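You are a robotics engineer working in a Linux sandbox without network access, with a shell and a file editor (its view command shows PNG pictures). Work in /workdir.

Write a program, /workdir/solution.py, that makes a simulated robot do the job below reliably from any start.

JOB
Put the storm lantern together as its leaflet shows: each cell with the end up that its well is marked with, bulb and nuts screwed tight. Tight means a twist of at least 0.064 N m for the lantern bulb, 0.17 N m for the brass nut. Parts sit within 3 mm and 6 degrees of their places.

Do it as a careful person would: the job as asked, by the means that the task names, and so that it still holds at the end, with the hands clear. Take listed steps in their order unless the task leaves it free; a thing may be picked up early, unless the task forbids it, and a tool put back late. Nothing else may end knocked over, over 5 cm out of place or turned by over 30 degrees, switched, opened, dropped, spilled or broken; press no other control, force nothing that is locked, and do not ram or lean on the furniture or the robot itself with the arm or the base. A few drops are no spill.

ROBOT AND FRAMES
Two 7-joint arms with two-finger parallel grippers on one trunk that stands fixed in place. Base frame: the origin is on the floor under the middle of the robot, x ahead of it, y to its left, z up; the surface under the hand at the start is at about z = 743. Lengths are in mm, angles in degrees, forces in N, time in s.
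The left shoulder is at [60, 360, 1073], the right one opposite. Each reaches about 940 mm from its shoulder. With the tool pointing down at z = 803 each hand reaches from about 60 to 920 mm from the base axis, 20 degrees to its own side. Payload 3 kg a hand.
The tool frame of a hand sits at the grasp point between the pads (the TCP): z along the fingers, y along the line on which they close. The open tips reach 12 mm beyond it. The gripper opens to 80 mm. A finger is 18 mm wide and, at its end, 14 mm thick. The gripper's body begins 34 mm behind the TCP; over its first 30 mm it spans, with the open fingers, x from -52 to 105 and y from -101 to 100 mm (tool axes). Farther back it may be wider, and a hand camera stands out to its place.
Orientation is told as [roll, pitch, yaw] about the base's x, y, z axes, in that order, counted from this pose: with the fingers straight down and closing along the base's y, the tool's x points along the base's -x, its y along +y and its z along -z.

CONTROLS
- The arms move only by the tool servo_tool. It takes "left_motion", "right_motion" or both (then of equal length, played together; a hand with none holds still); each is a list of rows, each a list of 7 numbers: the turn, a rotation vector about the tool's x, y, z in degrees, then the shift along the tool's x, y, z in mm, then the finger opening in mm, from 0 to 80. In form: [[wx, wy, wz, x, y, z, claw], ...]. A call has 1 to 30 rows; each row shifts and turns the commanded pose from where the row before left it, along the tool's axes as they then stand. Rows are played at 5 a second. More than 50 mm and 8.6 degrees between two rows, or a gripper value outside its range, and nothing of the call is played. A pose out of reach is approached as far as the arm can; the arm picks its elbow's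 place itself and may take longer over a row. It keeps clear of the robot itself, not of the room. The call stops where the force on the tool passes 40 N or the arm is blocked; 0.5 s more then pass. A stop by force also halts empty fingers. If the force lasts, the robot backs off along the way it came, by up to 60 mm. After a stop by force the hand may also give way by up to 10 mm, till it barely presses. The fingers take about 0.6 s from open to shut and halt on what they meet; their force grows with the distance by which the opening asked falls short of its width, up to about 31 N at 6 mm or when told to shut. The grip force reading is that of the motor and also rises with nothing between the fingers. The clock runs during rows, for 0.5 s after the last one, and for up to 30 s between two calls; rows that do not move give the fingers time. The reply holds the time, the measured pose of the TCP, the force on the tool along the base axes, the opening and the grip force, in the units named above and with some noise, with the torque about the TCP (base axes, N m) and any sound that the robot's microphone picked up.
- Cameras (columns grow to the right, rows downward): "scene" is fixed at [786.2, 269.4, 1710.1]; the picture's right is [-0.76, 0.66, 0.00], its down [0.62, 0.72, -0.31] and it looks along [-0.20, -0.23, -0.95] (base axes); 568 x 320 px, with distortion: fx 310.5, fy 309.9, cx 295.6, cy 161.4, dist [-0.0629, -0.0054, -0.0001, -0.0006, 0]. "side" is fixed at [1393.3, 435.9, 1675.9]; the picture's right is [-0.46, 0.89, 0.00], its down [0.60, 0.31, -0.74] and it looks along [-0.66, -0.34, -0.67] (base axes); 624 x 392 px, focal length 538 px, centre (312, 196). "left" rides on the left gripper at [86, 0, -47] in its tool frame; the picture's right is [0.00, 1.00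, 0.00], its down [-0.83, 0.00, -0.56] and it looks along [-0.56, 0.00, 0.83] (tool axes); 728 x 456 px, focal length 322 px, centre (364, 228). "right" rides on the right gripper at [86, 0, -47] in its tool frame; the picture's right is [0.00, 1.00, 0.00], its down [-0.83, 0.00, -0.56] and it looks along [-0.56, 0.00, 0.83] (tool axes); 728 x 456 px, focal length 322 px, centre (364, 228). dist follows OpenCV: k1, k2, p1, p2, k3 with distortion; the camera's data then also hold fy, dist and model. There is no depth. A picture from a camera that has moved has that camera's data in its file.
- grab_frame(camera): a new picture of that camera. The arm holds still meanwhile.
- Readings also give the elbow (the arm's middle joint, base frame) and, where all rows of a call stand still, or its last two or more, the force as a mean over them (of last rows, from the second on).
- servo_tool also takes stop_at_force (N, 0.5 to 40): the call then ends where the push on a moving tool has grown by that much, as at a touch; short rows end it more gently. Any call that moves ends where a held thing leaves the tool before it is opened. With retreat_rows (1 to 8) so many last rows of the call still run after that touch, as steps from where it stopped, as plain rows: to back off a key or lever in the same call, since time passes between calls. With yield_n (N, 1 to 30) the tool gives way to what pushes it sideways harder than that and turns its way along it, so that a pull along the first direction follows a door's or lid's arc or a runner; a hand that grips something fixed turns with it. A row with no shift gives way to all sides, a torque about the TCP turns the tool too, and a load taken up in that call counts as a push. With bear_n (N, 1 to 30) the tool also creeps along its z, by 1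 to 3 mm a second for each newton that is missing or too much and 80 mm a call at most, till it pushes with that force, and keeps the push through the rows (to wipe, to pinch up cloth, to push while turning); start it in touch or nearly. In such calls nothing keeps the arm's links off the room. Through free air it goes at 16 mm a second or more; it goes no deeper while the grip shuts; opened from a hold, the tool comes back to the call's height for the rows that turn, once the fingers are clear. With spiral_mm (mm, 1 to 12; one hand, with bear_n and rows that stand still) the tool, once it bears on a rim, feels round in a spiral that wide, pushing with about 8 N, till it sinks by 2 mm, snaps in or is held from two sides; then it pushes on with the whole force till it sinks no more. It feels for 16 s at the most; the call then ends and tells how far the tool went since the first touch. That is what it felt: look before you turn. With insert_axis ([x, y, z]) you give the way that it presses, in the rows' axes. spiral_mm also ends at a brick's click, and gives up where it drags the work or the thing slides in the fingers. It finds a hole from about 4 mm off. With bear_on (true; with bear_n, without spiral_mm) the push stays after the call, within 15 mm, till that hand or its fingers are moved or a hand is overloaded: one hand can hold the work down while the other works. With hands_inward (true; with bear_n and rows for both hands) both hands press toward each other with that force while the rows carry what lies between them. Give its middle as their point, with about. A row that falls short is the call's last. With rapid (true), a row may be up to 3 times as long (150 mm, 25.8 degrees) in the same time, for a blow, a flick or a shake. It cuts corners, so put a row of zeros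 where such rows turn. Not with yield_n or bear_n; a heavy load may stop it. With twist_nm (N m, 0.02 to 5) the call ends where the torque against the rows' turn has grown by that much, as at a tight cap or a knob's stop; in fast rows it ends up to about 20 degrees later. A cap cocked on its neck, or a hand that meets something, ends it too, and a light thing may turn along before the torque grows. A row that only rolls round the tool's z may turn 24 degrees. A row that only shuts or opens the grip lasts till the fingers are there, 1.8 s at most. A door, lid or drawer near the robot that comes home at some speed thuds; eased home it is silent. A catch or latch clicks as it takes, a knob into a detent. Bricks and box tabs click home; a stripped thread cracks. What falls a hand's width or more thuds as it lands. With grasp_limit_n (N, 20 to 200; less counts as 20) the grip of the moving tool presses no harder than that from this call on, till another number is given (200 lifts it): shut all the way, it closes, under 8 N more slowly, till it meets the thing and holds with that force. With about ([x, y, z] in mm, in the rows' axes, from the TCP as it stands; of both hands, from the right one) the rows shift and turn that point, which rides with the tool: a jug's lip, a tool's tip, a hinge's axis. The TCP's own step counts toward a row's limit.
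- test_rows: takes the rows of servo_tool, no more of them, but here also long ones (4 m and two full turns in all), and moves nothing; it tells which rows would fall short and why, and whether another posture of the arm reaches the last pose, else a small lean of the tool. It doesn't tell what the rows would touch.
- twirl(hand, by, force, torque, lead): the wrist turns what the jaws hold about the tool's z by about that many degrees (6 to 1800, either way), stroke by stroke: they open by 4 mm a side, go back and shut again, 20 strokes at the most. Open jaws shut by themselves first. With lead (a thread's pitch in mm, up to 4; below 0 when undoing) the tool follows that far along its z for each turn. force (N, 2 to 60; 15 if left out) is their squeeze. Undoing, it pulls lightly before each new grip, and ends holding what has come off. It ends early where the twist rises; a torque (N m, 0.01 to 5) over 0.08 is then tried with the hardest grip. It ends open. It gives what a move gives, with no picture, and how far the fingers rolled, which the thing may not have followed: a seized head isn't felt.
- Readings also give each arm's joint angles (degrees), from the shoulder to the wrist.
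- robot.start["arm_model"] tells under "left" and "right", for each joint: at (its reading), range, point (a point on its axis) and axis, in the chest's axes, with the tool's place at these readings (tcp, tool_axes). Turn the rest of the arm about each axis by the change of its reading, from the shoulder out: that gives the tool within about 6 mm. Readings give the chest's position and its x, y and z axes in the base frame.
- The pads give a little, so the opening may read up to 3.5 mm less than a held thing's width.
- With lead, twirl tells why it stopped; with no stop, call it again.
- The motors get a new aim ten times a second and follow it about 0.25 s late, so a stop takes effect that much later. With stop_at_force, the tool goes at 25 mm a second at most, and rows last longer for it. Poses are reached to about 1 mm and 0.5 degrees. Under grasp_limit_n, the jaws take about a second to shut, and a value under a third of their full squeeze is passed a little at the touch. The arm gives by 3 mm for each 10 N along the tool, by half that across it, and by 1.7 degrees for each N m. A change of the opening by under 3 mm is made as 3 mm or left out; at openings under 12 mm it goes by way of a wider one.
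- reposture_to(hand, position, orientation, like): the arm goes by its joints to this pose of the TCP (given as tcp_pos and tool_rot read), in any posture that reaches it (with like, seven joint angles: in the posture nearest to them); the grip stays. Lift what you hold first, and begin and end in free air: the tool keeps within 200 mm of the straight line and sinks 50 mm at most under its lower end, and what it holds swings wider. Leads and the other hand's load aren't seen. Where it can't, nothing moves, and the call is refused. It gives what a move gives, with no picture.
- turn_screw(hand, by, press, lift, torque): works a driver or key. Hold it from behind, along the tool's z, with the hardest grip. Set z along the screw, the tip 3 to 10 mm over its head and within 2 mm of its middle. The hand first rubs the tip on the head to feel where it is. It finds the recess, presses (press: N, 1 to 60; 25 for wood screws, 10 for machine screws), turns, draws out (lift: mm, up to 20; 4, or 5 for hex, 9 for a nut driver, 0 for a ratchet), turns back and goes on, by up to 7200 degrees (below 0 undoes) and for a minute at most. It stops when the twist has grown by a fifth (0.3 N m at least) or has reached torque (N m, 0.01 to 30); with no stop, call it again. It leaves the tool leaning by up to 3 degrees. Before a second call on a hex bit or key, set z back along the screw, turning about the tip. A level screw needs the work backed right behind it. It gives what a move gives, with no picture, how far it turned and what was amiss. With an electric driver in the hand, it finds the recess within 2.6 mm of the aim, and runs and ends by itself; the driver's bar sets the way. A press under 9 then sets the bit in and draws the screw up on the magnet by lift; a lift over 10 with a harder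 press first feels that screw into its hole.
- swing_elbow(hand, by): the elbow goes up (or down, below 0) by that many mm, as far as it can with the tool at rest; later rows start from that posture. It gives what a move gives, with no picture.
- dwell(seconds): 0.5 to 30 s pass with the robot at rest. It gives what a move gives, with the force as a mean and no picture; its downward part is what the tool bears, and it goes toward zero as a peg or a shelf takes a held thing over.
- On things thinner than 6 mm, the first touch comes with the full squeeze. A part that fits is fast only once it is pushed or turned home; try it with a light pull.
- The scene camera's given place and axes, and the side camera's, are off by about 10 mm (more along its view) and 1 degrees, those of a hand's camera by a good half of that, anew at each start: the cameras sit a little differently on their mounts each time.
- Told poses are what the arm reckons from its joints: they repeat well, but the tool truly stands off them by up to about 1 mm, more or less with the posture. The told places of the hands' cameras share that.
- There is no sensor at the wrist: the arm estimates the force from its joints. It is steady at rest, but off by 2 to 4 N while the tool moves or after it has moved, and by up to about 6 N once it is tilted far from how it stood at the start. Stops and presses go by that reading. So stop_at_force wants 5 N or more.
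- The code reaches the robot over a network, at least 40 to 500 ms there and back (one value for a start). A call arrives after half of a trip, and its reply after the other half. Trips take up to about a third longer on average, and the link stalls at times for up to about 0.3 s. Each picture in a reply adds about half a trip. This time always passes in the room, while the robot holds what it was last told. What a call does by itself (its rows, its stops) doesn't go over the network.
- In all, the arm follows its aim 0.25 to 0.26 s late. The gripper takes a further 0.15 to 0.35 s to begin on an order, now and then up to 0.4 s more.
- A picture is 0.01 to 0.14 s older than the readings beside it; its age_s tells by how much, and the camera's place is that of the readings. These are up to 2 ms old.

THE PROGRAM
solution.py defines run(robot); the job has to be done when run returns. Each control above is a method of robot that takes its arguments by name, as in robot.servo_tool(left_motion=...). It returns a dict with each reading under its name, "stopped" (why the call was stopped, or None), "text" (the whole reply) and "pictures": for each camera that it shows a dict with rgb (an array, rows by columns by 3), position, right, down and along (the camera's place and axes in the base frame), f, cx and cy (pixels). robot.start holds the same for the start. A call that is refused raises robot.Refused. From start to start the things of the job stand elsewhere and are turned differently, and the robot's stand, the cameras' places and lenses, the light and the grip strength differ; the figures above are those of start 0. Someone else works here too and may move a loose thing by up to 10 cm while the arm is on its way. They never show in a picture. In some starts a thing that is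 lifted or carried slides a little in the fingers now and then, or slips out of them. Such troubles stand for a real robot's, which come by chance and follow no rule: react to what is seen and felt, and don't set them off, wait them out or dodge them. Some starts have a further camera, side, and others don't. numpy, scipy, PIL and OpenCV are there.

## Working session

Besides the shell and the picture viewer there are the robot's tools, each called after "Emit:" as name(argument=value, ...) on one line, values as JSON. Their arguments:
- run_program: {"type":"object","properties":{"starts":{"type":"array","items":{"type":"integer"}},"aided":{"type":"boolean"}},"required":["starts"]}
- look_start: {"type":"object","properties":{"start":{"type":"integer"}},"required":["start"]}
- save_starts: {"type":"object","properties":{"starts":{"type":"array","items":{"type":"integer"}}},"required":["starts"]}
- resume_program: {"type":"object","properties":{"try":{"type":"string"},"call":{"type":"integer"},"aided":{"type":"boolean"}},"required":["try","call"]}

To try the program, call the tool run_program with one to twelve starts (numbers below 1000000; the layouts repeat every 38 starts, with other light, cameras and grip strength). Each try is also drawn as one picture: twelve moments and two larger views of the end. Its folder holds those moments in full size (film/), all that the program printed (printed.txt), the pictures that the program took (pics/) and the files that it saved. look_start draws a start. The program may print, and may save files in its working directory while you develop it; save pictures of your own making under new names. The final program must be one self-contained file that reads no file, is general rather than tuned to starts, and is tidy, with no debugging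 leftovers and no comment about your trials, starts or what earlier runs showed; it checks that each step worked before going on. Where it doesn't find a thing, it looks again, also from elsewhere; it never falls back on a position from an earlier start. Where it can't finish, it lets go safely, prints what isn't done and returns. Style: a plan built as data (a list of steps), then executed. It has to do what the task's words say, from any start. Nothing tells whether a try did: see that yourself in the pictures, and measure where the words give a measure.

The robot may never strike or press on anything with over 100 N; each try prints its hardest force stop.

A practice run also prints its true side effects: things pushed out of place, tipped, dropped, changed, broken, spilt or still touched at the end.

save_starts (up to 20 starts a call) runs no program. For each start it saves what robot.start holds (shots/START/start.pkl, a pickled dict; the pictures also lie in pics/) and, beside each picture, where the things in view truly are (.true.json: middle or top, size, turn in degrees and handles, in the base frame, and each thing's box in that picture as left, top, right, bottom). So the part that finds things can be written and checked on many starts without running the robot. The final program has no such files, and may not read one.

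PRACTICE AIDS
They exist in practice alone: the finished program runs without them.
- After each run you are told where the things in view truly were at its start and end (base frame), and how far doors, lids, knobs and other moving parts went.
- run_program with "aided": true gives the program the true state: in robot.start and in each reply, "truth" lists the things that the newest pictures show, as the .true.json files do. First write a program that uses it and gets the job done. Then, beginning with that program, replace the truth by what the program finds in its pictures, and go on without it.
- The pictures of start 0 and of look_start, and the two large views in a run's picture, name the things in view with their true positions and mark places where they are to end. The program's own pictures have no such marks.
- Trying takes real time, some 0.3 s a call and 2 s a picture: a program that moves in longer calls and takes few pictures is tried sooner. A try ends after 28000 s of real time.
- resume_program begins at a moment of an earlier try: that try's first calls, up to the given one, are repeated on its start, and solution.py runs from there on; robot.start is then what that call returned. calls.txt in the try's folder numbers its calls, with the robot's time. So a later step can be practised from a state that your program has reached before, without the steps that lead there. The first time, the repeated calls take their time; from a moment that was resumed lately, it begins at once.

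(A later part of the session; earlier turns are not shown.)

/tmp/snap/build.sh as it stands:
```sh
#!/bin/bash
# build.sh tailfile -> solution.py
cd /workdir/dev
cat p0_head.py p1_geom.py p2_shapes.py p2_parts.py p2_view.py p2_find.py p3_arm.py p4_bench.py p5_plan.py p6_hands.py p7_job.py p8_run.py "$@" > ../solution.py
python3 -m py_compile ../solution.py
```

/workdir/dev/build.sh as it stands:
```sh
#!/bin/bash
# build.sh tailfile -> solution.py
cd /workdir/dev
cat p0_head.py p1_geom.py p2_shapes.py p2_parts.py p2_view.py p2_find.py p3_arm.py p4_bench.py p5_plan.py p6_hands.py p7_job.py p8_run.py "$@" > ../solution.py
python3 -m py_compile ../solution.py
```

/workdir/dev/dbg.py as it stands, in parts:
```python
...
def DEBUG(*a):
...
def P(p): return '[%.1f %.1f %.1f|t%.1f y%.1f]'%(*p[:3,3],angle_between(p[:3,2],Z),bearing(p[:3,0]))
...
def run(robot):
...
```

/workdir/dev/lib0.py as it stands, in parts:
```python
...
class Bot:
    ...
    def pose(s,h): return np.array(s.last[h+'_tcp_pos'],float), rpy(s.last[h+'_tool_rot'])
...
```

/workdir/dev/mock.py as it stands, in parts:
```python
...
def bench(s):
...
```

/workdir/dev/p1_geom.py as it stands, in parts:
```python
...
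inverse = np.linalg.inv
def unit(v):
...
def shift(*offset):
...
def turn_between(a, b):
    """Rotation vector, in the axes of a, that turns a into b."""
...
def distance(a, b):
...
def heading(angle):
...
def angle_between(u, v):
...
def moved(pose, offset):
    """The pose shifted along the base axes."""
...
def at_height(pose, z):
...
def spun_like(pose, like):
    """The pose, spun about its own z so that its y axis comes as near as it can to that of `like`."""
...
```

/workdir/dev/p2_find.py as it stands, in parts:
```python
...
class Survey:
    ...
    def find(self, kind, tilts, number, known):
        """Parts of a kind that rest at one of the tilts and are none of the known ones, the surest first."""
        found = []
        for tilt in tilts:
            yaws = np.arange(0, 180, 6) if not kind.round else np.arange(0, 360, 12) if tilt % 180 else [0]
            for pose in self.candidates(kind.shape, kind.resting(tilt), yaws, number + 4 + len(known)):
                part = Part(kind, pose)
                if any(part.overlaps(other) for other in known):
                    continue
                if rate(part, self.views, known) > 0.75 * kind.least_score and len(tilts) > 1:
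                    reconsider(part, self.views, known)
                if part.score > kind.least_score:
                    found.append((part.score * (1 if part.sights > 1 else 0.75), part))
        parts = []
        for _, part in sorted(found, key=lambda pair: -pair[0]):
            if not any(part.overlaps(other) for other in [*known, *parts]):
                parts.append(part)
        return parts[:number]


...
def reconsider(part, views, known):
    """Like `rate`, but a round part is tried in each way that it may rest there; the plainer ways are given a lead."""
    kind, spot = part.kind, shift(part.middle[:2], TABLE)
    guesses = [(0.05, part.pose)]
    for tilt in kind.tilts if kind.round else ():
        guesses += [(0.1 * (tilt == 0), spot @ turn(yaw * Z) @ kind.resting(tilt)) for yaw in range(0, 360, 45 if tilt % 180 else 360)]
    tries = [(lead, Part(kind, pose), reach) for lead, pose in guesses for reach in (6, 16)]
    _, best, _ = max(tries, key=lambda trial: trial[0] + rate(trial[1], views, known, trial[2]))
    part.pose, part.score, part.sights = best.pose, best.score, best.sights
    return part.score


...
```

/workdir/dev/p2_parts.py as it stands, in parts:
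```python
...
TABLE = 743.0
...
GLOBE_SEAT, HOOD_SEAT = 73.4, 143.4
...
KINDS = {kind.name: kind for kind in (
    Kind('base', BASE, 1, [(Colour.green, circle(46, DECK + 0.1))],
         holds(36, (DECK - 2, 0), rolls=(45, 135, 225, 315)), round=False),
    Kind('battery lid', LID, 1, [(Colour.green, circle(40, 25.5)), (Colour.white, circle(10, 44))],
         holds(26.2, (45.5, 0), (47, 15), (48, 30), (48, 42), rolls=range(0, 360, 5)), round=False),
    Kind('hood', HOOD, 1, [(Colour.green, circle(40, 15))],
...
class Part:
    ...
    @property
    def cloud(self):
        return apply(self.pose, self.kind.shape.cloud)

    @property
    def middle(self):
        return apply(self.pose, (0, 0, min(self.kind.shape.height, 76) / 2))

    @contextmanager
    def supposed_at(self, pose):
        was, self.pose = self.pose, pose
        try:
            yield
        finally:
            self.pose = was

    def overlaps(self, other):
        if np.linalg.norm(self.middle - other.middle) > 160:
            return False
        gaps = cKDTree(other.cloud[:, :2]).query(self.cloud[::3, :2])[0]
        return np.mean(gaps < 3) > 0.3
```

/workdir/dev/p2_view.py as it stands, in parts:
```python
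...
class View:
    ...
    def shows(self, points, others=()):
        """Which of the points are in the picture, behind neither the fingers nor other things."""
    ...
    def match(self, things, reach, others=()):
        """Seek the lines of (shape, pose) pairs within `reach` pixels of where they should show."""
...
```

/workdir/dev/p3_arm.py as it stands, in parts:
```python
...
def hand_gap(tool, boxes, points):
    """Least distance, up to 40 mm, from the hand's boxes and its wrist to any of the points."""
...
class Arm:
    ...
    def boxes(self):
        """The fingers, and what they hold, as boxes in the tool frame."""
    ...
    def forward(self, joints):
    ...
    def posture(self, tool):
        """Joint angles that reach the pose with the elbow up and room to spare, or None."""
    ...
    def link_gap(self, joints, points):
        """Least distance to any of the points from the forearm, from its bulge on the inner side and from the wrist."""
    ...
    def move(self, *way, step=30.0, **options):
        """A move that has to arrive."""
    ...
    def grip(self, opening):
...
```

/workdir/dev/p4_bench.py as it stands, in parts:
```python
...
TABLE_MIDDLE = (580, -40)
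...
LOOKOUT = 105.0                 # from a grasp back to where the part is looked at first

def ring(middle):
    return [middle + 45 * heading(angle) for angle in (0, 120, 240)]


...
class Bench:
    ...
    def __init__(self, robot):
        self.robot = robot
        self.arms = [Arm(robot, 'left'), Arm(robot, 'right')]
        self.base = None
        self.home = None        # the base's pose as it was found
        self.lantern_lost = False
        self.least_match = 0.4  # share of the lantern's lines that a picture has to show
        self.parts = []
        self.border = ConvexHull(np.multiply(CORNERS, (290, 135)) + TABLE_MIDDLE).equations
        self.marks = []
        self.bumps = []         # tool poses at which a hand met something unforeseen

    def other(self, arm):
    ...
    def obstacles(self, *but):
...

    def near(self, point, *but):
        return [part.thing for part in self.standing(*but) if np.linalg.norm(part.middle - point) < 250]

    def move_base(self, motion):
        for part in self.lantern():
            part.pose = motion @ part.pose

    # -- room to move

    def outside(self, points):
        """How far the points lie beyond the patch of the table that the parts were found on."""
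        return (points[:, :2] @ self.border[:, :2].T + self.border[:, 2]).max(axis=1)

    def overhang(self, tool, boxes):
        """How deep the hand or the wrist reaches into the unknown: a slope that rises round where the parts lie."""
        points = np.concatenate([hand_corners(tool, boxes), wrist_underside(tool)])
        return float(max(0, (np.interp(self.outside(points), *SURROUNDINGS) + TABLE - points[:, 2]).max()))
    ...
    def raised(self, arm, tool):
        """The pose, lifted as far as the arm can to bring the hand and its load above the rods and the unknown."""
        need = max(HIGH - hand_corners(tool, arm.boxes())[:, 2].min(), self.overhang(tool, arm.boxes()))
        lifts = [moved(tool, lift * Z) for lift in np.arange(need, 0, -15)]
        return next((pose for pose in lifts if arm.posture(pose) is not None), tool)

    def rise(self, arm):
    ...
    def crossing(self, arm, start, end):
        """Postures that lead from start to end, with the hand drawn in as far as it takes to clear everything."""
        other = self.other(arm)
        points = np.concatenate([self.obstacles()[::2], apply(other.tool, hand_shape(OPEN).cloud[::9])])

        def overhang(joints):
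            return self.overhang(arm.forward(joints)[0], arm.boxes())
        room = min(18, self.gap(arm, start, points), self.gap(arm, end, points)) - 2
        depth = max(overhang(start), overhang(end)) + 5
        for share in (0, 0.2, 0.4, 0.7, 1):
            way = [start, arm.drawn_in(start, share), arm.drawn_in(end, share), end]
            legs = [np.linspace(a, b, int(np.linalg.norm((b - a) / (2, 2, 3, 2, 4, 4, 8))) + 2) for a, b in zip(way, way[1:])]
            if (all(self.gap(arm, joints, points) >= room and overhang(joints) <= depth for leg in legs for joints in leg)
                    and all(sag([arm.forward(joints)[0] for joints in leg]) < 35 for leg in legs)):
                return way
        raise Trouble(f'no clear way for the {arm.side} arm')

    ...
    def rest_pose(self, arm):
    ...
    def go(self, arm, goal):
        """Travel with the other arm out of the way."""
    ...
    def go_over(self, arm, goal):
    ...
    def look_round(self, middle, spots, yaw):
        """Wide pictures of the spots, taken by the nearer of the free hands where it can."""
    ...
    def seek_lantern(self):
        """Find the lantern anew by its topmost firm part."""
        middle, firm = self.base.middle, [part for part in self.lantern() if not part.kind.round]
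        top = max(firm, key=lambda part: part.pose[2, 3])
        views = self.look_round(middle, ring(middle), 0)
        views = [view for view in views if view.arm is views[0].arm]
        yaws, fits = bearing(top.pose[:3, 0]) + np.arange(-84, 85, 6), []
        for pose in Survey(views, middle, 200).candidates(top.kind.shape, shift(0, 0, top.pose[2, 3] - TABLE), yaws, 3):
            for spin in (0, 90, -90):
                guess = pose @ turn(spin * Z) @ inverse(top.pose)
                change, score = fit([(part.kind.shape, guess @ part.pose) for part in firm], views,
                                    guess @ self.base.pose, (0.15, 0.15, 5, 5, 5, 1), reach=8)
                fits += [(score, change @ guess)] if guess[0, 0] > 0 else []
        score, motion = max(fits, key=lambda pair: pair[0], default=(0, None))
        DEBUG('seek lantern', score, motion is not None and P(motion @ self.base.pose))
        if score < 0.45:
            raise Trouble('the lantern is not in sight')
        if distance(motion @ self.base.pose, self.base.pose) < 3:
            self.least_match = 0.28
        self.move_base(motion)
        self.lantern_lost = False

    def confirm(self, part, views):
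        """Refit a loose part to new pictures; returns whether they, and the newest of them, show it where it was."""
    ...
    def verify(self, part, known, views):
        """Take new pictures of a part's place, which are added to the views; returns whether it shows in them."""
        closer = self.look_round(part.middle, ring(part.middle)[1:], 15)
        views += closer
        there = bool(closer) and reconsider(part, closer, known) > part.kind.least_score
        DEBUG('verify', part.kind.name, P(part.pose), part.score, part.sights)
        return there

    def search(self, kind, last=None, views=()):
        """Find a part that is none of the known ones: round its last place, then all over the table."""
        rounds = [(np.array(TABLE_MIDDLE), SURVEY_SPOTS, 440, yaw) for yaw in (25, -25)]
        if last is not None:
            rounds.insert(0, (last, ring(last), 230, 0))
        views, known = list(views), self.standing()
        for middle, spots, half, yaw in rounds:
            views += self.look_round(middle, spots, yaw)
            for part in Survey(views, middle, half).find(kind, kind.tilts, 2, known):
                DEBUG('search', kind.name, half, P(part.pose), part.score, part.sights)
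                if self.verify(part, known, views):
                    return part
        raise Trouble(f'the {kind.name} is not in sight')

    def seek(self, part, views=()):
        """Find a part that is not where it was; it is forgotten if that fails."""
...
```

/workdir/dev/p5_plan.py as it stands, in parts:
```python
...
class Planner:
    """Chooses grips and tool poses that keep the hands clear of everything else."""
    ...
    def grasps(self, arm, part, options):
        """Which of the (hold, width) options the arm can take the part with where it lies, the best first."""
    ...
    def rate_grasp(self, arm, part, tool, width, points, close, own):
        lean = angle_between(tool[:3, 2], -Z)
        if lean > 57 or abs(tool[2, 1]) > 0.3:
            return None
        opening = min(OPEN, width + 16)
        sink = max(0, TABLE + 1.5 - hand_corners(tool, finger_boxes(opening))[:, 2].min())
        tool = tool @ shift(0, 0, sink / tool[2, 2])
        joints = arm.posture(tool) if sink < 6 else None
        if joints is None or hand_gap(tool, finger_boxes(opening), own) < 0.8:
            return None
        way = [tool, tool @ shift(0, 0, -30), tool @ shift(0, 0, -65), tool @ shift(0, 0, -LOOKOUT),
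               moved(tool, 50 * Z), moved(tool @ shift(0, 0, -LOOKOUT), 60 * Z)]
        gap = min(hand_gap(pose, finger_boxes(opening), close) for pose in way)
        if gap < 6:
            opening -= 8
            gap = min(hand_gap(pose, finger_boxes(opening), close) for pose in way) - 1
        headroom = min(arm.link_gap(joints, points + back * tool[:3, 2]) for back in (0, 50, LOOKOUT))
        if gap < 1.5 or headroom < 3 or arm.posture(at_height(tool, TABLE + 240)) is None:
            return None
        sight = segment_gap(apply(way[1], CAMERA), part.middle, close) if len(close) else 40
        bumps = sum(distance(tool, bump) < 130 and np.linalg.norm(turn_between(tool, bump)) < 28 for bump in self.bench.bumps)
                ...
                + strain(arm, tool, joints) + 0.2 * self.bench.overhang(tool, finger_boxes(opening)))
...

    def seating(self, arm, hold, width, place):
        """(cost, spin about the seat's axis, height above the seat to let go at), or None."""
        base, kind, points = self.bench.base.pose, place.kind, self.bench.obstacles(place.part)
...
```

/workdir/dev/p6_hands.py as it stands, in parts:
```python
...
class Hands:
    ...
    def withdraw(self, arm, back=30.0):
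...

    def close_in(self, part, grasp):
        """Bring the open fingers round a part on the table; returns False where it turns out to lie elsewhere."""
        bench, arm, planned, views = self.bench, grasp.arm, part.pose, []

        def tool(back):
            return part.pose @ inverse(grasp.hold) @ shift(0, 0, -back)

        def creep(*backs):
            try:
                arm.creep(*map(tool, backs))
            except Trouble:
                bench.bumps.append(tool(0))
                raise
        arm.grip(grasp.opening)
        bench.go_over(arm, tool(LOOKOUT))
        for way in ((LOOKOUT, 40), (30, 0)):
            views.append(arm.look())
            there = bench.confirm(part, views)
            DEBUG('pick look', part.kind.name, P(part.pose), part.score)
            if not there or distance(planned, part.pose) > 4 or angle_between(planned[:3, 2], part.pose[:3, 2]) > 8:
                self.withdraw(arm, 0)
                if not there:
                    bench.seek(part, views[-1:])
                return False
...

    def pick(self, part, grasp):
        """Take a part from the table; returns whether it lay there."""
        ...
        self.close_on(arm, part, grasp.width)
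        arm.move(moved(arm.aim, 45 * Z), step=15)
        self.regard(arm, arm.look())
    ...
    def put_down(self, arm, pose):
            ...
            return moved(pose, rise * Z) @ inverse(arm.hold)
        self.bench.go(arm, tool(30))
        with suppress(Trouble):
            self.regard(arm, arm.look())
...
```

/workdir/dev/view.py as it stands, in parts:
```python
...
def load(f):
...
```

View /tmp/a.png

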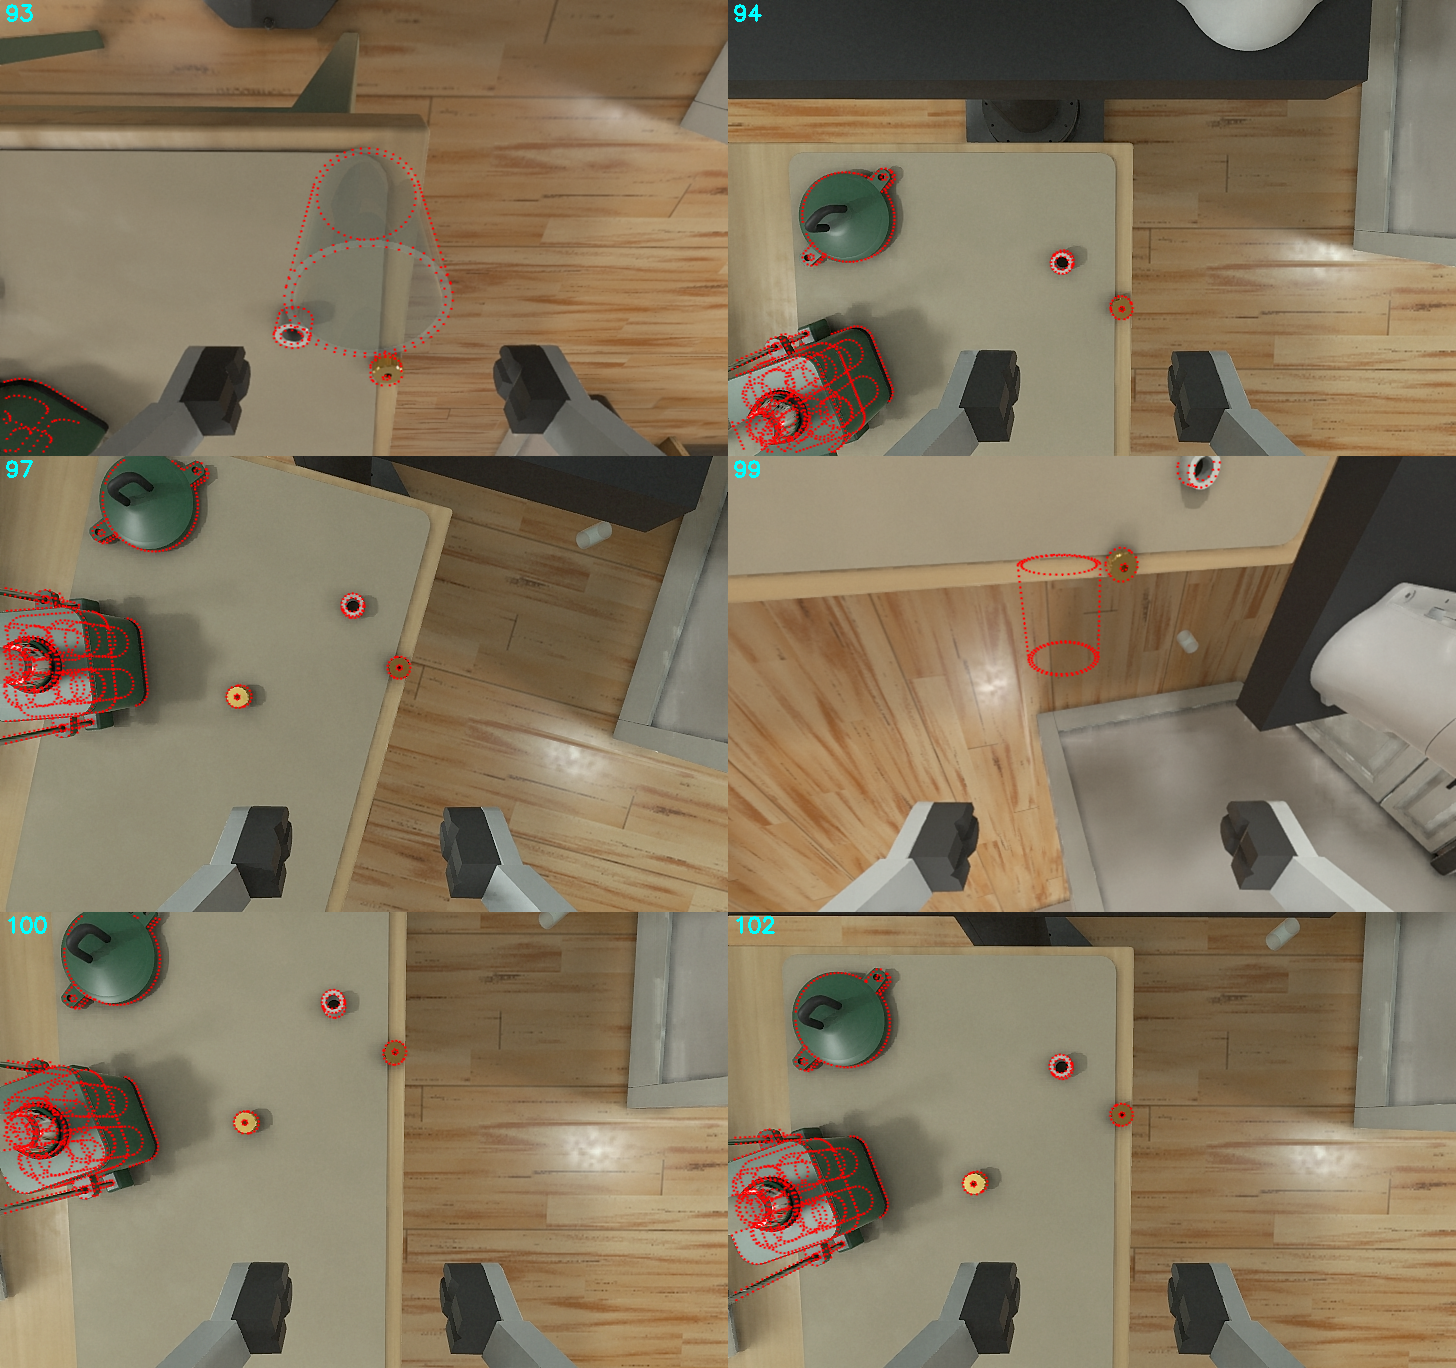

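```bash
cd /workdir/runs; python3 - <<'E'
import glob,re,collections,numpy as np
S=collections.defaultdict(list); I=collections.defaultdict(list)
for f in glob.glob('04[03]_start*/log.txt')+glob.glob('03*_start*/log.txt'):
    for l in open(f):
        if ' survey [' in l:
            for k,s,n in re.findall(r"\('(.{4})', ([\d.]+), (\d)\)",l): S[k].append(float(s))
        m=re.match(r'\d+ #\d+ inspect ([a-z ]+) ([\d.]+)',l)
        if m: I[m[1]].append(float(m[2]))
for D in (S,I):
    for k,v in D.items(): print('%-15s'%k,len(v),np.percentile(v,[0,2,5,10,25,50,75]).round(2))
    print()
E
grep -E "(search|verify) globe" 0[234]*/log.txt | grep -v start103 | cut -c1-140; echo; grep -E "reconsidered|rival" 043*/log.txt | grep -v start103 | cut -c5-150; echo; grep -h -B1 "left the tool" 0[34]*/log.txt | grep TROUBLE | sed 's/.*@ //' | sed 's/:[0-9]*//g' | cut -d'<' -f1-4 | sort | uniq -c
```

```text
 lid            66 [0.66 0.68 0.69 0.7  0.76 0.78 0.81]
hood            66 [0.61 0.67 0.69 0.72 0.78 0.81 0.84]
lobe            66 [0.45 0.47 0.51 0.55 0.59 0.68 0.74]
cell            264 [0.47 0.73 0.75 0.77 0.81 0.85 0.87]
bulb            66 [0.66 0.69 0.73 0.75 0.79 0.83 0.86]
cone            66 [0.56 0.6  0.62 0.64 0.72 0.79 0.82]
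 nut            127 [0.64 0.72 0.75 0.77 0.8  0.83 0.85]
tand            66 [0.69 0.71 0.73 0.75 0.8  0.85 0.88]

cell            249 [0.5  0.58 0.6  0.64 0.68 0.82 0.91]
battery lid     58 [0.61 0.65 0.69 0.71 0.73 0.76 0.78]
reflector cone  58 [0.68 0.69 0.73 0.74 0.76 0.78 0.8 ]
bulb            93 [0.79 0.81 0.85 0.88 0.91 0.94 0.96]
globe           43 [0.57 0.58 0.62 0.65 0.76 0.81 0.83]
hood            43 [0.68 0.71 0.75 0.78 0.8  0.82 0.84]
brass nut       205 [0.41 0.52 0.58 0.6  0.64 0.68 0.71]

031_start2/log.txt:82 #21 verify globe [332.2 119.5 743.4|t0.3 y0.0] 0.73 2
031_start6/log.txt:79 #21 verify globe [303.6 67.1 743.3|t0.3 y-0.0] 0.71 2
033_start18/log.txt:90 #21 verify globe [259.8 196.7 742.9|t0.1 y-0.0] 0.65 2
033_start2/log.txt:82 #21 verify globe [332.5 119.2 742.8|t0.1 y0.0] 0.74 2
033_start29/log.txt:89 #21 verify globe [300.6 57.0 743.0|t0.2 y-0.0] 0.63 2
033_start6/log.txt:80 #21 verify globe [303.4 67.2 743.0|t0.3 y-0.0] 0.72 2
033_start7/log.txt:98 #21 verify globe [327.4 161.3 743.1|t0.2 y-0.0] 0.6 2
034_start1/log.txt:84 #21 verify globe [294.0 104.1 742.6|t0.2 y-0.0] 0.68 2
034_start12/log.txt:803 #101 search globe 230 [457.7 -2.1 741.4|t0.1 y-0.0] 0.65 3
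034_start12/log.txt:809 #103 verify globe [457.8 -2.4 742.3|t0.3 y0.0] 0.68 2
034_start14/log.txt:82 #21 verify globe [345.2 103.6 743.5|t0.1 y-0.0] 0.52 2
034_start17/log.txt:99 #21 verify globe [341.0 77.2 743.2|t0.2 y0.0] 0.47 2
034_start17/log.txt:931 #108 search globe 230 [217.7 -134.5 773.7|t90.3 y180.0] 0.39 3
034_start17/log.txt:942 #110 verify globe [217.6 -135.8 774.0|t90.8 y-180.0] 0.48 2
034_start17/log.txt:964 #114 search globe 230 [340.5 77.2 742.2|t0.0 y-0.0] 0.39 3
034_start17/log.txt:973 #116 verify globe [341.3 76.8 742.6|t0.1 y-0.0] 0.49 2
034_start25/log.txt:789 #93 search globe 230 [505.7 -21.3 742.5|t0.1 y0.0] 0.68 3
034_start25/log.txt:794 #95 verify globe [505.3 -21.2 742.4|t0.2 y0.0] 0.68 2
038_start26/log.txt:92 #21 verify globe [307.3 137.0 742.0|t0.2 y-0.0] 0.65 2
038_start30/log.txt:710 #93 search globe 230 [357.8 160.6 744.0|t0.2 y-0.0] 0.69 3
038_start30/log.txt:717 #95 verify globe [357.4 160.8 743.7|t0.2 y0.0] 0.66 2
038_start37/log.txt:78 #21 verify globe [324.3 124.3 742.3|t0.6 y0.0] 0.78 2
038_start38/log.txt:94 #21 verify globe [339.2 144.7 743.4|t0.3 y-0.0] 0.8 2
038_start65/log.txt:96 #21 verify globe [269.2 204.0 742.6|t0.2 y-0.0] 0.8 2
040_start44/log.txt:96 #21 verify globe [303.3 66.5 742.0|t0.2 y-0.0] 0.8 2
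040_start45/log.txt:90 #21 verify globe [327.4 160.8 742.4|t0.3 y-0.0] 0.76 2
040_start47/log.txt:1060 #119 search globe 230 [699.0 -353.2 743.2|t0.2 y0.0] 0.69 3
040_start47/log.txt:1065 #121 verify globe [699.1 -352.9 743.2|t0.3 y-0.0] 0.71 2
040_start64/log.txt:110 #21 verify globe [308.1 136.7 743.7|t0.0 y-0.0] 0.8 2
043_start102/log.txt:97 #21 verify globe [308.2 136.4 743.0|t0.1 y0.0] 0.79 2
043_start39/log.txt:88 #21 verify globe [294.2 105.0 743.0|t0.1 y-0.0] 0.77 2
043_start76/log.txt:89 #21 verify globe [338.8 144.7 743.1|t0.2 y0.0] 0.79 2
043_start83/log.txt:106 #21 verify globe [327.1 161.2 742.9|t0.3 y0.0] 0.72 2

start102/log.txt:135 #23 reconsidered [674.8 153.4 743.8|t0.1 y0.0] [674.8 153.3 743.6|t0.1 y0.0] 0.4
start102/log.txt:556 #69 rival 0.28 0.61
start107/log.txt:108 #21 reconsidered [569.0 173.1 743.4|t0.2 y0.0] [569.0 165.5 744.6|t10.3 y135.0] 0.72
start107/log.txt:800 #92 reconsidered [402.4 -113.8 744.0|t0.1 y12.2] [402.2 -113.5 744.1|t0.1 y12.2] 0.64
start39/log.txt:831 #93 reconsidered [293.3 105.7 742.8|t0.2 y0.0] [293.0 105.5 744.1|t0.2 y0.0] 0.57
start39/log.txt:893 #103 rival 0.48 0.82
start39/log.txt:1208 #123 rival 0.54 0.57
start39/log.txt:1225 #124 rival 0.52 0.61
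start46/log.txt:697 #83 reconsidered [346.6 118.2 742.5|t0.3 y-0.0] [346.2 117.8 743.8|t0.3 y-0.0] 0.59
start48/log.txt:271 #37 reconsidered [758.2 108.5 744.4|t0.2 y0.0] [765.3 109.7 743.2|t0.0 y-0.0] 0.02
start48/log.txt:801 #91 rival 0.55 0.55
start48/log.txt:974 #100 reconsidered [459.9 89.9 742.9|t0.3 y150.0] [459.5 90.0 743.1|t0.3 y-0.0] 0.58
start50/log.txt:467 #61 reconsidered [732.4 -100.8 743.6|t0.3 y81.2] [732.8 -101.0 743.7|t0.3 y81.2] 0.66
start63/log.txt:358 #46 reconsidered [834.2 -41.8 741.7|t0.0 y0.0] [833.8 -42.1 744.1|t0.2 y0.0] 0.89
start63/log.txt:493 #61 rival 0.51 0.71
start63/log.txt:824 #90 reconsidered [356.3 8.5 742.9|t0.1 y154.2] [356.3 8.9 741.7|t0.4 y154.0] 0.66
start63/log.txt:878 #98 reconsidered [567.8 123.2 740.8|t0.0 y-0.0] [568.7 120.1 742.3|t12.1 y135.0] 0.72
start63/log.txt:904 #100 reconsidered [588.4 -19.2 742.7|t0.0 y0.0] [588.6 -19.2 742.1|t0.0 y0.0] 0.62
start76/log.txt:175 #30 reconsidered [744.0 -34.1 744.5|t0.3 y-0.0] [744.4 -34.2 743.8|t0.2 y0.0] 0.49
start81/log.txt:544 #68 rival 0.54 0.55
start81/log.txt:561 #69 rival 0.55 0.55
start81/log.txt:706 #86 reconsidered [557.7 149.9 758.1|t91.4 y58.9] [558.6 149.4 758.6|t90.6 y59.0] 0.65
start81/log.txt:1238 #119 reconsidered [392.0 224.2 742.8|t0.0 y0.0] [392.7 218.1 744.4|t43.7 y90.0] 0.73
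start83/log.txt:271 #39 reconsidered [873.2 74.4 742.1|t0.1 y-0.0] [871.0 76.3 744.5|t0.0 y0.0] 0.74
start83/log.txt:405 #52 reconsidered [867.9 190.3 741.8|t0.1 y0.0] [867.5 190.7 745.4|t0.1 y45.0] 0.84
start83/log.txt:578 #72 reconsidered [793.0 -36.2 742.6|t0.2 y0.5] [792.6 -36.4 742.9|t0.1 y0.6] 0.67
start83/log.txt:599 #74 rival 0.52 0.52
start83/log.txt:652 #81 rival 0.55 0.56
start83/log.txt:678 #83 rival 0.29 0.55
start83/log.txt:773 #95 reconsidered [660.2 122.5 758.4|t88.9 y-109.3] [660.1 122.4 757.8|t89.3 y-114.0] 0.67
start83/log.txt:784 #96 rival 0.47 0.5
start83/log.txt:969 #106 reconsidered [327.3 161.6 742.6|t0.2 y-0.0] [327.2 161.6 743.7|t0.3 y-0.0] 0.57
start83/log.txt:1016 #113 reconsidered [407.3 -1.7 742.6|t0.0 y45.4] [407.5 -1.7 743.5|t0.1 y45.4] 0.66
start83/log.txt:1283 #128 reconsidered [685.7 221.2 742.2|t0.0 y-0.0] [685.7 220.9 742.9|t0.0 y-0.0] 0.58
start83/log.txt:1291 #129 rival 0.5 0.74

      6 hop < swing < travel < go 
     19 move < pick < fetch < enter 
      6 rise < travel < go < go_over 
      1 rise < travel < go < pass_on 
      2 rise < travel < go < put_down 
```

```bash
cat > /tmp/n3.py <<'E'
exec(open('/workdir/dev/mock.py').read())
def state(run,k):
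    b=bench(int(run.split('start')[1])%38); d=pickle.load(open(f'/workdir/runs/{run}/k{k:02d}.pkl','rb'))
    b.base=Part(KINDS['base'],d['base'],True); b.parts=[Part(KINDS[n],p,pl) for n,p,pl in d['parts']]; b.border=d['border']; b.home=b.base.pose
    return b
if __name__=='__main__':
  b=state('043_start54',5); pl=Planner(b); a=b.arms[0]
  part=[p for p in b.parts if p.kind.name=='cell' and p.pose[1,3]>200][0]
  place=type('P',(),{})
  for g in pl.grasps(a,part,part.kind.holds)[:400]:
    tool=part.pose@inverse(g.hold); a.opening=g.opening
    look=tool@shift(0,0,-LOOKOUT); up=b.raised(a,look)
    if a.posture(up) is None or a.posture(look) is None: print(round(g.cost,1),P(tool),a.posture(tool).round(),a.posture(at_height(tool,TABLE+240)).round(),a.posture(look),P(up),a.posture(up))
  print(a.limits)
E
cd /workdir/dev; python3 /tmp/n3.py | head -30
```

```text
10.8 [650.1 227.2 791.7|t129.1 y140.0] [ 20.  63.   0.  62. -22. 101. -17.] [ 21.  47.   0.  62. -23. 116. -23.] None [704.0 166.0 857.9|t129.1 y140.0] None
12.6 [650.1 227.2 791.7|t130.1 y153.4] [ 17.  68.   0.  52. -12. 108. -10.] [ 18.  54.   0.  50. -14. 124. -14.] None [717.7 183.8 859.4|t130.1 y153.4] None
18.6 [650.1 227.2 791.7|t130.8 y166.6] [ 14.  71.   0.  47.  -2. 111.  -1.] [ 14.  57.   0.  43.  -3. 128.  -2.] None [726.3 204.5 860.3|t130.8 y166.6] None
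20.5 [650.1 227.2 791.7|t130.8 y-167.2] [  6.  64.   0.  60.  17. 102.  17.] [  6.  49.   0.  59.  19. 118.  22.] None [726.6 249.0 860.3|t130.8 y-167.2] None
20.8 [650.1 227.2 791.7|t131.0 y179.7] [ 10.  69.   0.  51.   8. 109.   9.] [ 10.  55.   0.  47.   9. 126.  11.] None [729.4 226.7 860.6|t131.0 y179.7] None
21.2 [650.1 227.2 791.7|t130.1 y-154.0] [ 4. 59.  0. 71. 27. 94. 23.] [  3.  42.   0.  71.  27. 108.  30.] None [718.1 269.8 859.4|t130.1 y-154.0] None
21.2 [656.8 227.1 797.4|t131.0 y-0.3] [  10.   71.    0.   46.    8.  112. -171.] [   9.   59.    0.   40.    9.  129. -168.] None [736.0 226.7 866.3|t131.0 y-0.3] None
23.1 [647.9 226.7 795.5|t132.2 y-163.7] [  14.   33.    0.  119. -129.   26. -207.] [ 11.   9.   0. 128. -97.  18. 116.] None [572.2 208.9 866.0|t132.2 y-163.7] None
[[-164.  164.]
 [ -99.   99.]
 [-164.  164.]
 [   6.  174.]
 [-164.  164.]
 [ -33.  179.]
 [-209.  119.]]
```

```bash
cd /workdir/runs/043_start48; ls; sed -n '478,492p' calls.txt | cut -c1-330; cat ../043_start83/log.txt | sed -n '/STEP put on the battery lid/,/STEP put on the reflector/p' | grep -v " went " | cut -c1-200
```

```text
calls.txt
film
film.png
k00.pkl
k01.pkl
k02.pkl
k03.pkl
k04.pkl
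k05.pkl
k06.pkl
k07.pkl
k08.pkl
k09.pkl
k10.pkl
k11.pkl
k12.pkl
k13.pkl
log.txt
pics
printed.txt
solution.py
views.pkl
478 963.0 s reposture_to
479 965.2 s reposture_to
480 968.0 s reposture_to
481 968.2 s grab_frame
482 973.5 s servo_tool
483 973.8 s grab_frame
484 983.5 s servo_tool
485 984.6 s servo_tool
486 986.4 s servo_tool
487 987.9 s servo_tool
488 988.1 s grab_frame
489 990.2 s dwell
490 991.3 s servo_tool
491 993.6 s dwell
492 994.7 s servo_tool
516 #63 STEP put on the battery lid k9 call 255
516 #63 route battery lid right [791.2 -37.4 743.4|t0.3 y0.7] 8.93 26.2 False True
529 #64 pick look battery lid [790.6 -36.3 743.1|t0.1 y0.7] 0.8
536 #65 pick look battery lid [790.6 -36.4 743.2|t0.0 y0.7] 0.77
541 #65 closed battery lid 25.8 22.4 [-0.4 -1.6  0.6]
541 #65 CALL 264 servo_tool stopped in row 4 (right hand): the held thing left the tool; the commanded pose is now the measured one []
542 #65 TROUBLE the right arm stopped in row 4 (right hand): the held thing left the tool; the commanded pose is now the measured one @ move:876 < pick:1607 < fetch:1704 < enter:1809 < put_in:1935 < a
554 #68 search battery lid 230 [793.0 -36.7 742.0|t0.2 y0.5] 0.71 3
560 #70 verify battery lid [793.0 -36.3 742.3|t0.3 y0.4] 0.74 2
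560 #70 route battery lid right [793.0 -36.3 742.3|t0.3 y0.4] 9.27 26.2 False True
572 #71 pick look battery lid [793.0 -36.2 742.6|t0.2 y0.5] 0.77
578 #72 reconsidered [793.0 -36.2 742.6|t0.2 y0.5] [792.6 -36.4 742.9|t0.1 y0.6] 0.67
578 #72 pick look battery lid [792.6 -36.4 742.9|t0.1 y0.6] 0.67
583 #72 closed battery lid 25.8 23.3 [-1.4 -0.7  0.5]
585 #73 regard battery lid [ 0.11  0.66 -0.35] [-0.16 -0.16 -0.08] 0.57
599 #74 rival 0.52 0.52
599 #74 regard battery lid [-0.05  0.02  0.25] [ 0.06  0.14 -0.01] 0.52
610 #74 route battery lid left [780.0 70.0 743.0|t0.0 y-30.0] 8.92 26.2 False False
622 #75 pick look battery lid [780.0 68.8 743.5|t0.1 y-30.1] 0.69
629 #76 pick look battery lid [780.1 68.8 743.7|t0.2 y-30.2] 0.67
634 #76 closed battery lid 25.8 23.2 [0.3 2.4 0.1]
635 #77 regard battery lid [-0.07 -0.79  0.22] [-0.02 -0.64 -0.14] 0.58
640 #78 lantern [-0.65  0.32  0.82] [641.8 -23.8 743.5|t0.1 y89.1] 0.6 4
642 #79 regard battery lid [-0.25  0.18 -0.29] [0.28 0.27 0.12] 0.56
642 #79 lantern [ 0.07 -0.16 -0.32] [642.0 -23.7 743.2|t0.1 y89.2] 0.59 4
646 #80 regard battery lid [-0.09  0.03 -0.05] [ 0.05  0.1  -0.08] 0.59
646 #80 lantern [0.06 0.03 0.07] [641.9 -23.6 743.3|t0.0 y89.2] 0.57 4
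652 #81 rival 0.55 0.56
652 #81 regard battery lid [-0.   -0.11  0.  ] [ 0.01 -0.03  0.1 ] 0.55
652 #81 lantern [-0.06 -0.    0.04] [641.9 -23.7 743.3|t0.1 y89.1] 0.57 4
660 #81 down 117.0 None 116.97 [ 0.6  0.6 -0.4]
666 #81 down 4 None 4.17 [-0.6  0.6 -0.9]
668 #81 down -6 stopped in row 7 (left hand):  4.07 [-0.6  0.4 -0.6]
668 #81 TROUBLE the battery lid sticks 4 mm above its seat @ put_in:1940 < attempt:2114
675 #82 lantern [ 0.54 -0.49 -0.11] [642.4 -23.2 743.2|t0.1 y89.1] 0.57 4
678 #83 rival 0.29 0.55
678 #83 regard battery lid [-0.05  0.06  3.66] [0.46 1.05 0.23] 0.55
678 #83 lantern [-0.16  0.3   0.24] [642.1 -23.3 743.5|t0.1 y89.2] 0.58 4
683 #84 regard battery lid [0.03 0.06 0.07] [ 0.04  0.15 -0.06] 0.62
683 #84 lantern [-0.27  0.04 -0.15] [642.1 -23.6 743.3|t0.1 y89.2] 0.55 4
690 #85 regard battery lid [ 0.11 -0.03  0.03] [ 0.04 -0.13  0.13] 0.56
690 #85 lantern [-0.11  0.02  0.1 ] [642.1 -23.7 743.4|t0.1 y89.2] 0.57 4
695 #85 down 117.0 None 117.33 [-0.7  2.1 -2. ]
702 #85 down 4 None 3.93 [ 0.8  0.8 -0.3]
705 #85 down -6 stopped in row 10 (left hand): 0.13 [0.4 2.2 1.1]
710 #86 lantern [-0.43  0.71  0.41] [641.4 -24.1 743.8|t0.3 y88.9] 0.65 4
710 #86 inspect battery lid 0.7 0.04 0.83
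710 #86 STEP put on the reflector cone k10 call 347
```

```bash
cat > /tmp/n4.py <<'E'
exec(open('/tmp/n3.py').read().split("if __name__")[0])
from scipy.optimize import least_squares
b=state('043_start48',13); a=b.arms[0]; pl=Planner(b)
V=pickle.load(open('/workdir/runs/043_start48/views.pkl','rb')); tool=V[101]['tool']; hold=V[101]['held'][1]; print(P(tool),P(V[100]['tool']))
g=[p for p in b.parts if p.kind.name=='globe'][0]; a.held=g; a.hold=hold; a.width=58; a.tool=a.aim=tool
b.arms[1].tool=b.rest_pose(b.arms[1])
up=b.raised(a,tool); print(P(up),a.posture(up))
goal=b.raised(a,b.base.pose@shift(0,0,GLOBE_SEAT+87)@inverse(hold)); end=a.posture(goal)
for j3 in (-90,-60,-30,0,30,60,90):
    def r(q):
        t=a.forward(np.insert(q,2,j3))[0]; return np.r_[(t-up)[:3,3]/5,turn_between(t,up)]
    q=np.insert(least_squares(r,[26-j3,0,139,0,41,-200]).x,2,j3); print(q.round(),end=' ')
    try: print(len(b.crossing(a,q,end)))
    except Trouble as e: print(e)
E
cd /workdir/dev; python3 /tmp/n4.py
```

```text
[459.7 89.7 855.6|t179.7 y-90.2] [460.4 89.5 851.2|t179.7 y60.0]
[459.7 89.7 855.6|t179.7 y-90.2] None
[ 124.   -0.  -90.  150.    0.   28. -236.] 4
[  98.   25.  -60.  139.   41.   35. -265.] no clear way for the left arm
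[  66.   14.  -30.  141.   15.   28. -247.] 4
[  34.   12.    0.  141.    1.   27. -237.] 4
[   2.   14.   30.  141.  -14.   28. -226.] 4
[ -30.   25.   60.  139.  -40.   35. -208.] 4
[ -56.    0.   90.  150.    0.   28. -236.] 4
```

```bash
cd /workdir/dev; cat > /tmp/sub.py <<'E'
def sub(f,a,b):
    s=open(f).read(); assert s.count(a)==1,(f,a,s.count(a)); open(f,'w').write(s.replace(a,b))
E
python3 - <<'E'
exec(open('/tmp/sub.py').read())
sub('p2_find.py','''    part.pose, part.score, part.sights = best.pose, best.score, best.sights
''','''    part.pose = spun_like(best.pose, part.pose) if kind.round else best.pose
    part.score, part.sights = best.score, best.sights
''')
sub('p2_find.py','''                    found.append((part.score * (1 if part.sights > 1 else 0.75), part))
''','''                    usual = abs(angle_between(part.pose[:3, 2], Z) - kind.tilts[0]) < 20
                    found.append((part.score * (1 if part.sights > 1 else 0.75) * (1 if usual else 0.85), part))
''')
sub('p4_bench.py','''def ring(middle):
    return [middle + 45 * heading(angle) for angle in (0, 120, 240)]''','''def ring(middle, radius):
    return [middle + radius * heading(angle) for angle in (0, 120, 240)]''')
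sub('p4_bench.py','views = self.look_round(middle, ring(middle), 0)','views = self.look_round(middle, ring(middle, 45), 0)')
sub('p4_bench.py','closer = self.look_round(part.middle, ring(part.middle)[1:], 15)','closer = self.look_round(part.middle, ring(part.middle, 105), 15)')
sub('p4_bench.py','"""Take new pictures of a part\'s place, which are added to the views; returns whether it shows in them."""','"""Take pictures of a part\'s place from three sides, and add them to the views; returns whether it shows."""')
sub('p4_bench.py','rounds.insert(0, (last, ring(last), 230, 0))','rounds.insert(0, (last, ring(last, 70), 230, 0))')
sub('p4_bench.py','.find(kind, kind.tilts, 2, known):','.find(kind, kind.tilts, 3, known):')
sub('p4_bench.py','''        return next((pose for pose in lifts if arm.posture(pose) is not None), tool)
''','''        return next((pose for pose in [*lifts, tool] if arm.posture(pose) is not None), moved(tool, need * Z))
''')
sub('p4_bench.py','''        for share in (0, 0.2, 0.4, 0.7, 1):
''','''        for (room, depth, dip), share in product(((room, depth, 35), (min(room, 5), depth + 25, 90)), (0, 0.2, 0.4, 0.7, 1)):
''')
sub('p4_bench.py','for joints in leg]) < 35 for leg','for joints in leg]) < dip for leg')
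sub('p5_plan.py','''        if gap < 1.5 or headroom < 3 or arm.posture(at_height(tool, TABLE + 240)) is None:
            return None
''','''        above = [at_height(tool, TABLE + 240)] + ([way[3], at_height(way[3], TABLE + 240)] if lean > 5 else [])
        if gap < 1.5 or headroom < 3 or any(other is None or abs(other[6] - joints[6]) > 150 for other in map(arm.posture, above)):
            return None
''')
sub('p5_plan.py','''    def seating(self, arm, hold, width, place):
''','''    def lift(self, arm):
        """Where to lift a part to: straight up, or from the rim of the table slantwise inward if there is room."""
        bench, middle = self.bench, arm.held.middle
        inward = np.clip(bench.outside(middle[None])[0] + 75, 0, 45) * unit(np.r_[TABLE_MIDDLE - middle[:2], 0])
        way = [moved(arm.aim, share * (inward + 45 * Z)) for share in (0.25, 0.5, 0.75, 1)]
        joints, points = arm.posture(way[-1]), bench.obstacles()
        clear = joints is not None and arm.link_gap(joints, points) > 15 and all(hand_gap(pose, arm.boxes(), points) > 10 for pose in way)
        return way[-1] if clear else moved(arm.aim, 45 * Z)

    def seating(self, arm, hold, width, place):
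''')
sub('p6_hands.py','arm.move(moved(arm.aim, 45 * Z), step=15)','arm.move(self.planner.lift(arm), step=15)')
s=open('p6_hands.py').read()
a=s.index('    def close_in(self'); b=s.index('    def pick(self')
s=s[:a]+'''    def close_in(self, part, grasp):
        """Bring the open fingers round a part on the table; returns False where it turns out to lie otherwise."""
        bench, arm, planned, views = self.bench, grasp.arm, part.pose, []

        def tool(back):
            return part.pose @ inverse(grasp.hold) @ shift(0, 0, -back)
        arm.grip(grasp.opening)
        with bench.trying(tool(0)):
            bench.go_over(arm, tool(LOOKOUT))
        for way in ((LOOKOUT, 40), (30, 0)):
            views.append(arm.look())
            there = bench.confirm(part, views)
            DEBUG('pick look', part.kind.name, P(part.pose), part.score)
            if not there or distance(planned, part.pose) > 4 or np.linalg.norm(turn_between(planned, part.pose)) > 8:
                self.withdraw(arm, 0)
                if not there:
                    bench.seek(part, views[-1:])
                return False
            with bench.trying(tool(0)):
                arm.creep(*map(tool, way))
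        return True

'''+s[b:]
open('p6_hands.py','w').write(s)
sub('p4_bench.py','''    # -- room to move
''','''    @contextmanager
    def trying(self, tool):
        """If there is trouble on the way to a tool pose, that pose is shunned from then on."""
        try:
            yield
        except Trouble:
            self.bumps.append(tool)
            raise

    # -- room to move
''')
sub('p4_bench.py','# tool poses at which a hand met something unforeseen','# tool poses that a hand could not get to')
sub('p6_hands.py','''        self.bench.go(arm, tool(30))
''','''        with self.bench.trying(tool(0)):
            self.bench.go(arm, tool(30))
''')
E
grep -n "need = " p4_bench.py; python3 /tmp/n4.py; ./build.sh dbg.py; (python3 -u dry.py $(seq 0 18) > /tmp/dry1.txt 2>&1 & python3 -u dry.py $(seq 19 37) > /tmp/dry2.txt 2>&1; wait); cat /tmp/dry1.txt /tmp/dry2.txt | grep -v "^    t " | cut -c1-200
```

```text
85:        need = max(HIGH - hand_corners(tool, arm.boxes())[:, 2].min(), self.overhang(tool, arm.boxes()))
[459.7 89.7 855.6|t179.7 y-90.2] [460.4 89.5 851.2|t179.7 y60.0]
[459.7 89.7 1004.9|t179.7 y-90.2] None
[ 124.    0.  -90.  130.    1.   52. -237.] 4
[  95.  -13.  -60.  136.  -14.   51. -226.] 4
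[  64.   -7.  -30.  136.   -4.   50. -233.] 4
[  34.   -6.    0.  136.    0.   50. -236.] 4
[   4.   -7.   30.  136.    5.   50. -240.] 4
[ -27.  -13.   60.  136.   14.   51. -247.] 4
[ -56.   -0.   90.  130.    1.   52. -237.] 4
Still running in the background as job /tmp/bash_jobs.1000/6da3350fecf8 (pid 13908).
```

```bash
ps aux | grep dry.py | head -3; cat /tmp/dry1.txt /tmp/dry2.txt | grep -v "^    t " | cut -c1-200
```

```text
agent    14245  0.0  0.0   4320  2680 ?        S    09:14   0:00 grep dry.py
start 0 The lantern is put together.
start 1 The lantern is put together.
start 2 The lantern is put together.
start 3 The lantern is put together.
start 4 The lantern is put together.
start 5 The lantern is put together.
start 6 The lantern is put together.
start 7 The lantern is put together.
start 8 The lantern is put together.
start 9    hidden brass nut [879.0 -193.0 743.0|t0.0 y111.0] None [692.5 -169.5 743.0|t0.0 y60.0]
   hidden brass nut [879.0 -193.0 743.0|t0.0 y111.0] [715.5 87.4 747.9|t40.0 y73.5] None
   home [761.3 -213.8 743.0|t0.0 y0.0]
The lantern is put together.
start 10 The lantern is put together.
start 11 The lantern is put together.
start 12 The lantern is put together.
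start 13 The lantern is put together.
start 14 The lantern is put together.
start 15 The lantern is put together.
start 16 The lantern is put together.
start 17 The lantern is put together.
start 18 The lantern is put together.
start 19 The lantern is put together.
start 20 The lantern is put together.
start 21 The lantern is put together.
start 22 The lantern is put together.
start 23 The lantern is put together.
start 24 The lantern is put together.
start 25 The lantern is put together.
start 26 The lantern is put together.
start 27 The lantern is put together.
start 28 The lantern is put together.
start 29    hidden cell [882.0 -22.0 743.0|t0.0 y-170.0] [580.0 90.0 743.0|t0.0 y-90.0] None
The lantern is put together.
start 30 The lantern is put together.
start 31 The lantern is put together.
start 32 The lantern is put together.
start 33 The lantern is put together.
start 34    hidden brass nut [913.0 -213.0 743.0|t0.0 y118.0] None [783.9 -72.4 743.0|t0.0 y-19.0]
   hidden brass nut [913.0 -213.0 743.0|t0.0 y118.0] [680.0 -250.0 743.0|t0.0 y180.0] None
   home [765.6 -161.0 743.0|t0.0 y-8.0]
The lantern is put together.
start 35 The lantern is put together.
start 36 The lantern is put together.
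start 37 The lantern is put together.
```

```bash
cat /tmp/dry1.txt /tmp/dry2.txt | grep -c UNREACH; cat /tmp/dry1.txt /tmp/dry2.txt | grep UNREACH | cut -c1-300; cat /tmp/dry1.txt /tmp/dry2.txt | grep -o "lay [a-z ]*" | sort | uniq -c; cd /workdir/dev; ./build.sh dbg.py; ls ../runs | grep -o "start[0-9]*" | sed 's/start//' | sort -nu | tr '\n' ' '
```

```text
0
      6 lay battery lid
      1 lay brass nut
     11 lay bulb
      1 lay cell
      1 lay globe
      1 lay hood
      1 lay reflector cone
0 1 2 3 4 5 6 7 8 9 10 11 12 13 14 15 16 17 18 19 20 21 22 23 24 25 26 27 28 29 30 31 32 33 34 35 36 37 38 39 40 41 42 43 44 45 46 47 48 50 54 61 63 64 65 69 70 72 73 76 81 83 99 102 103 107 
```

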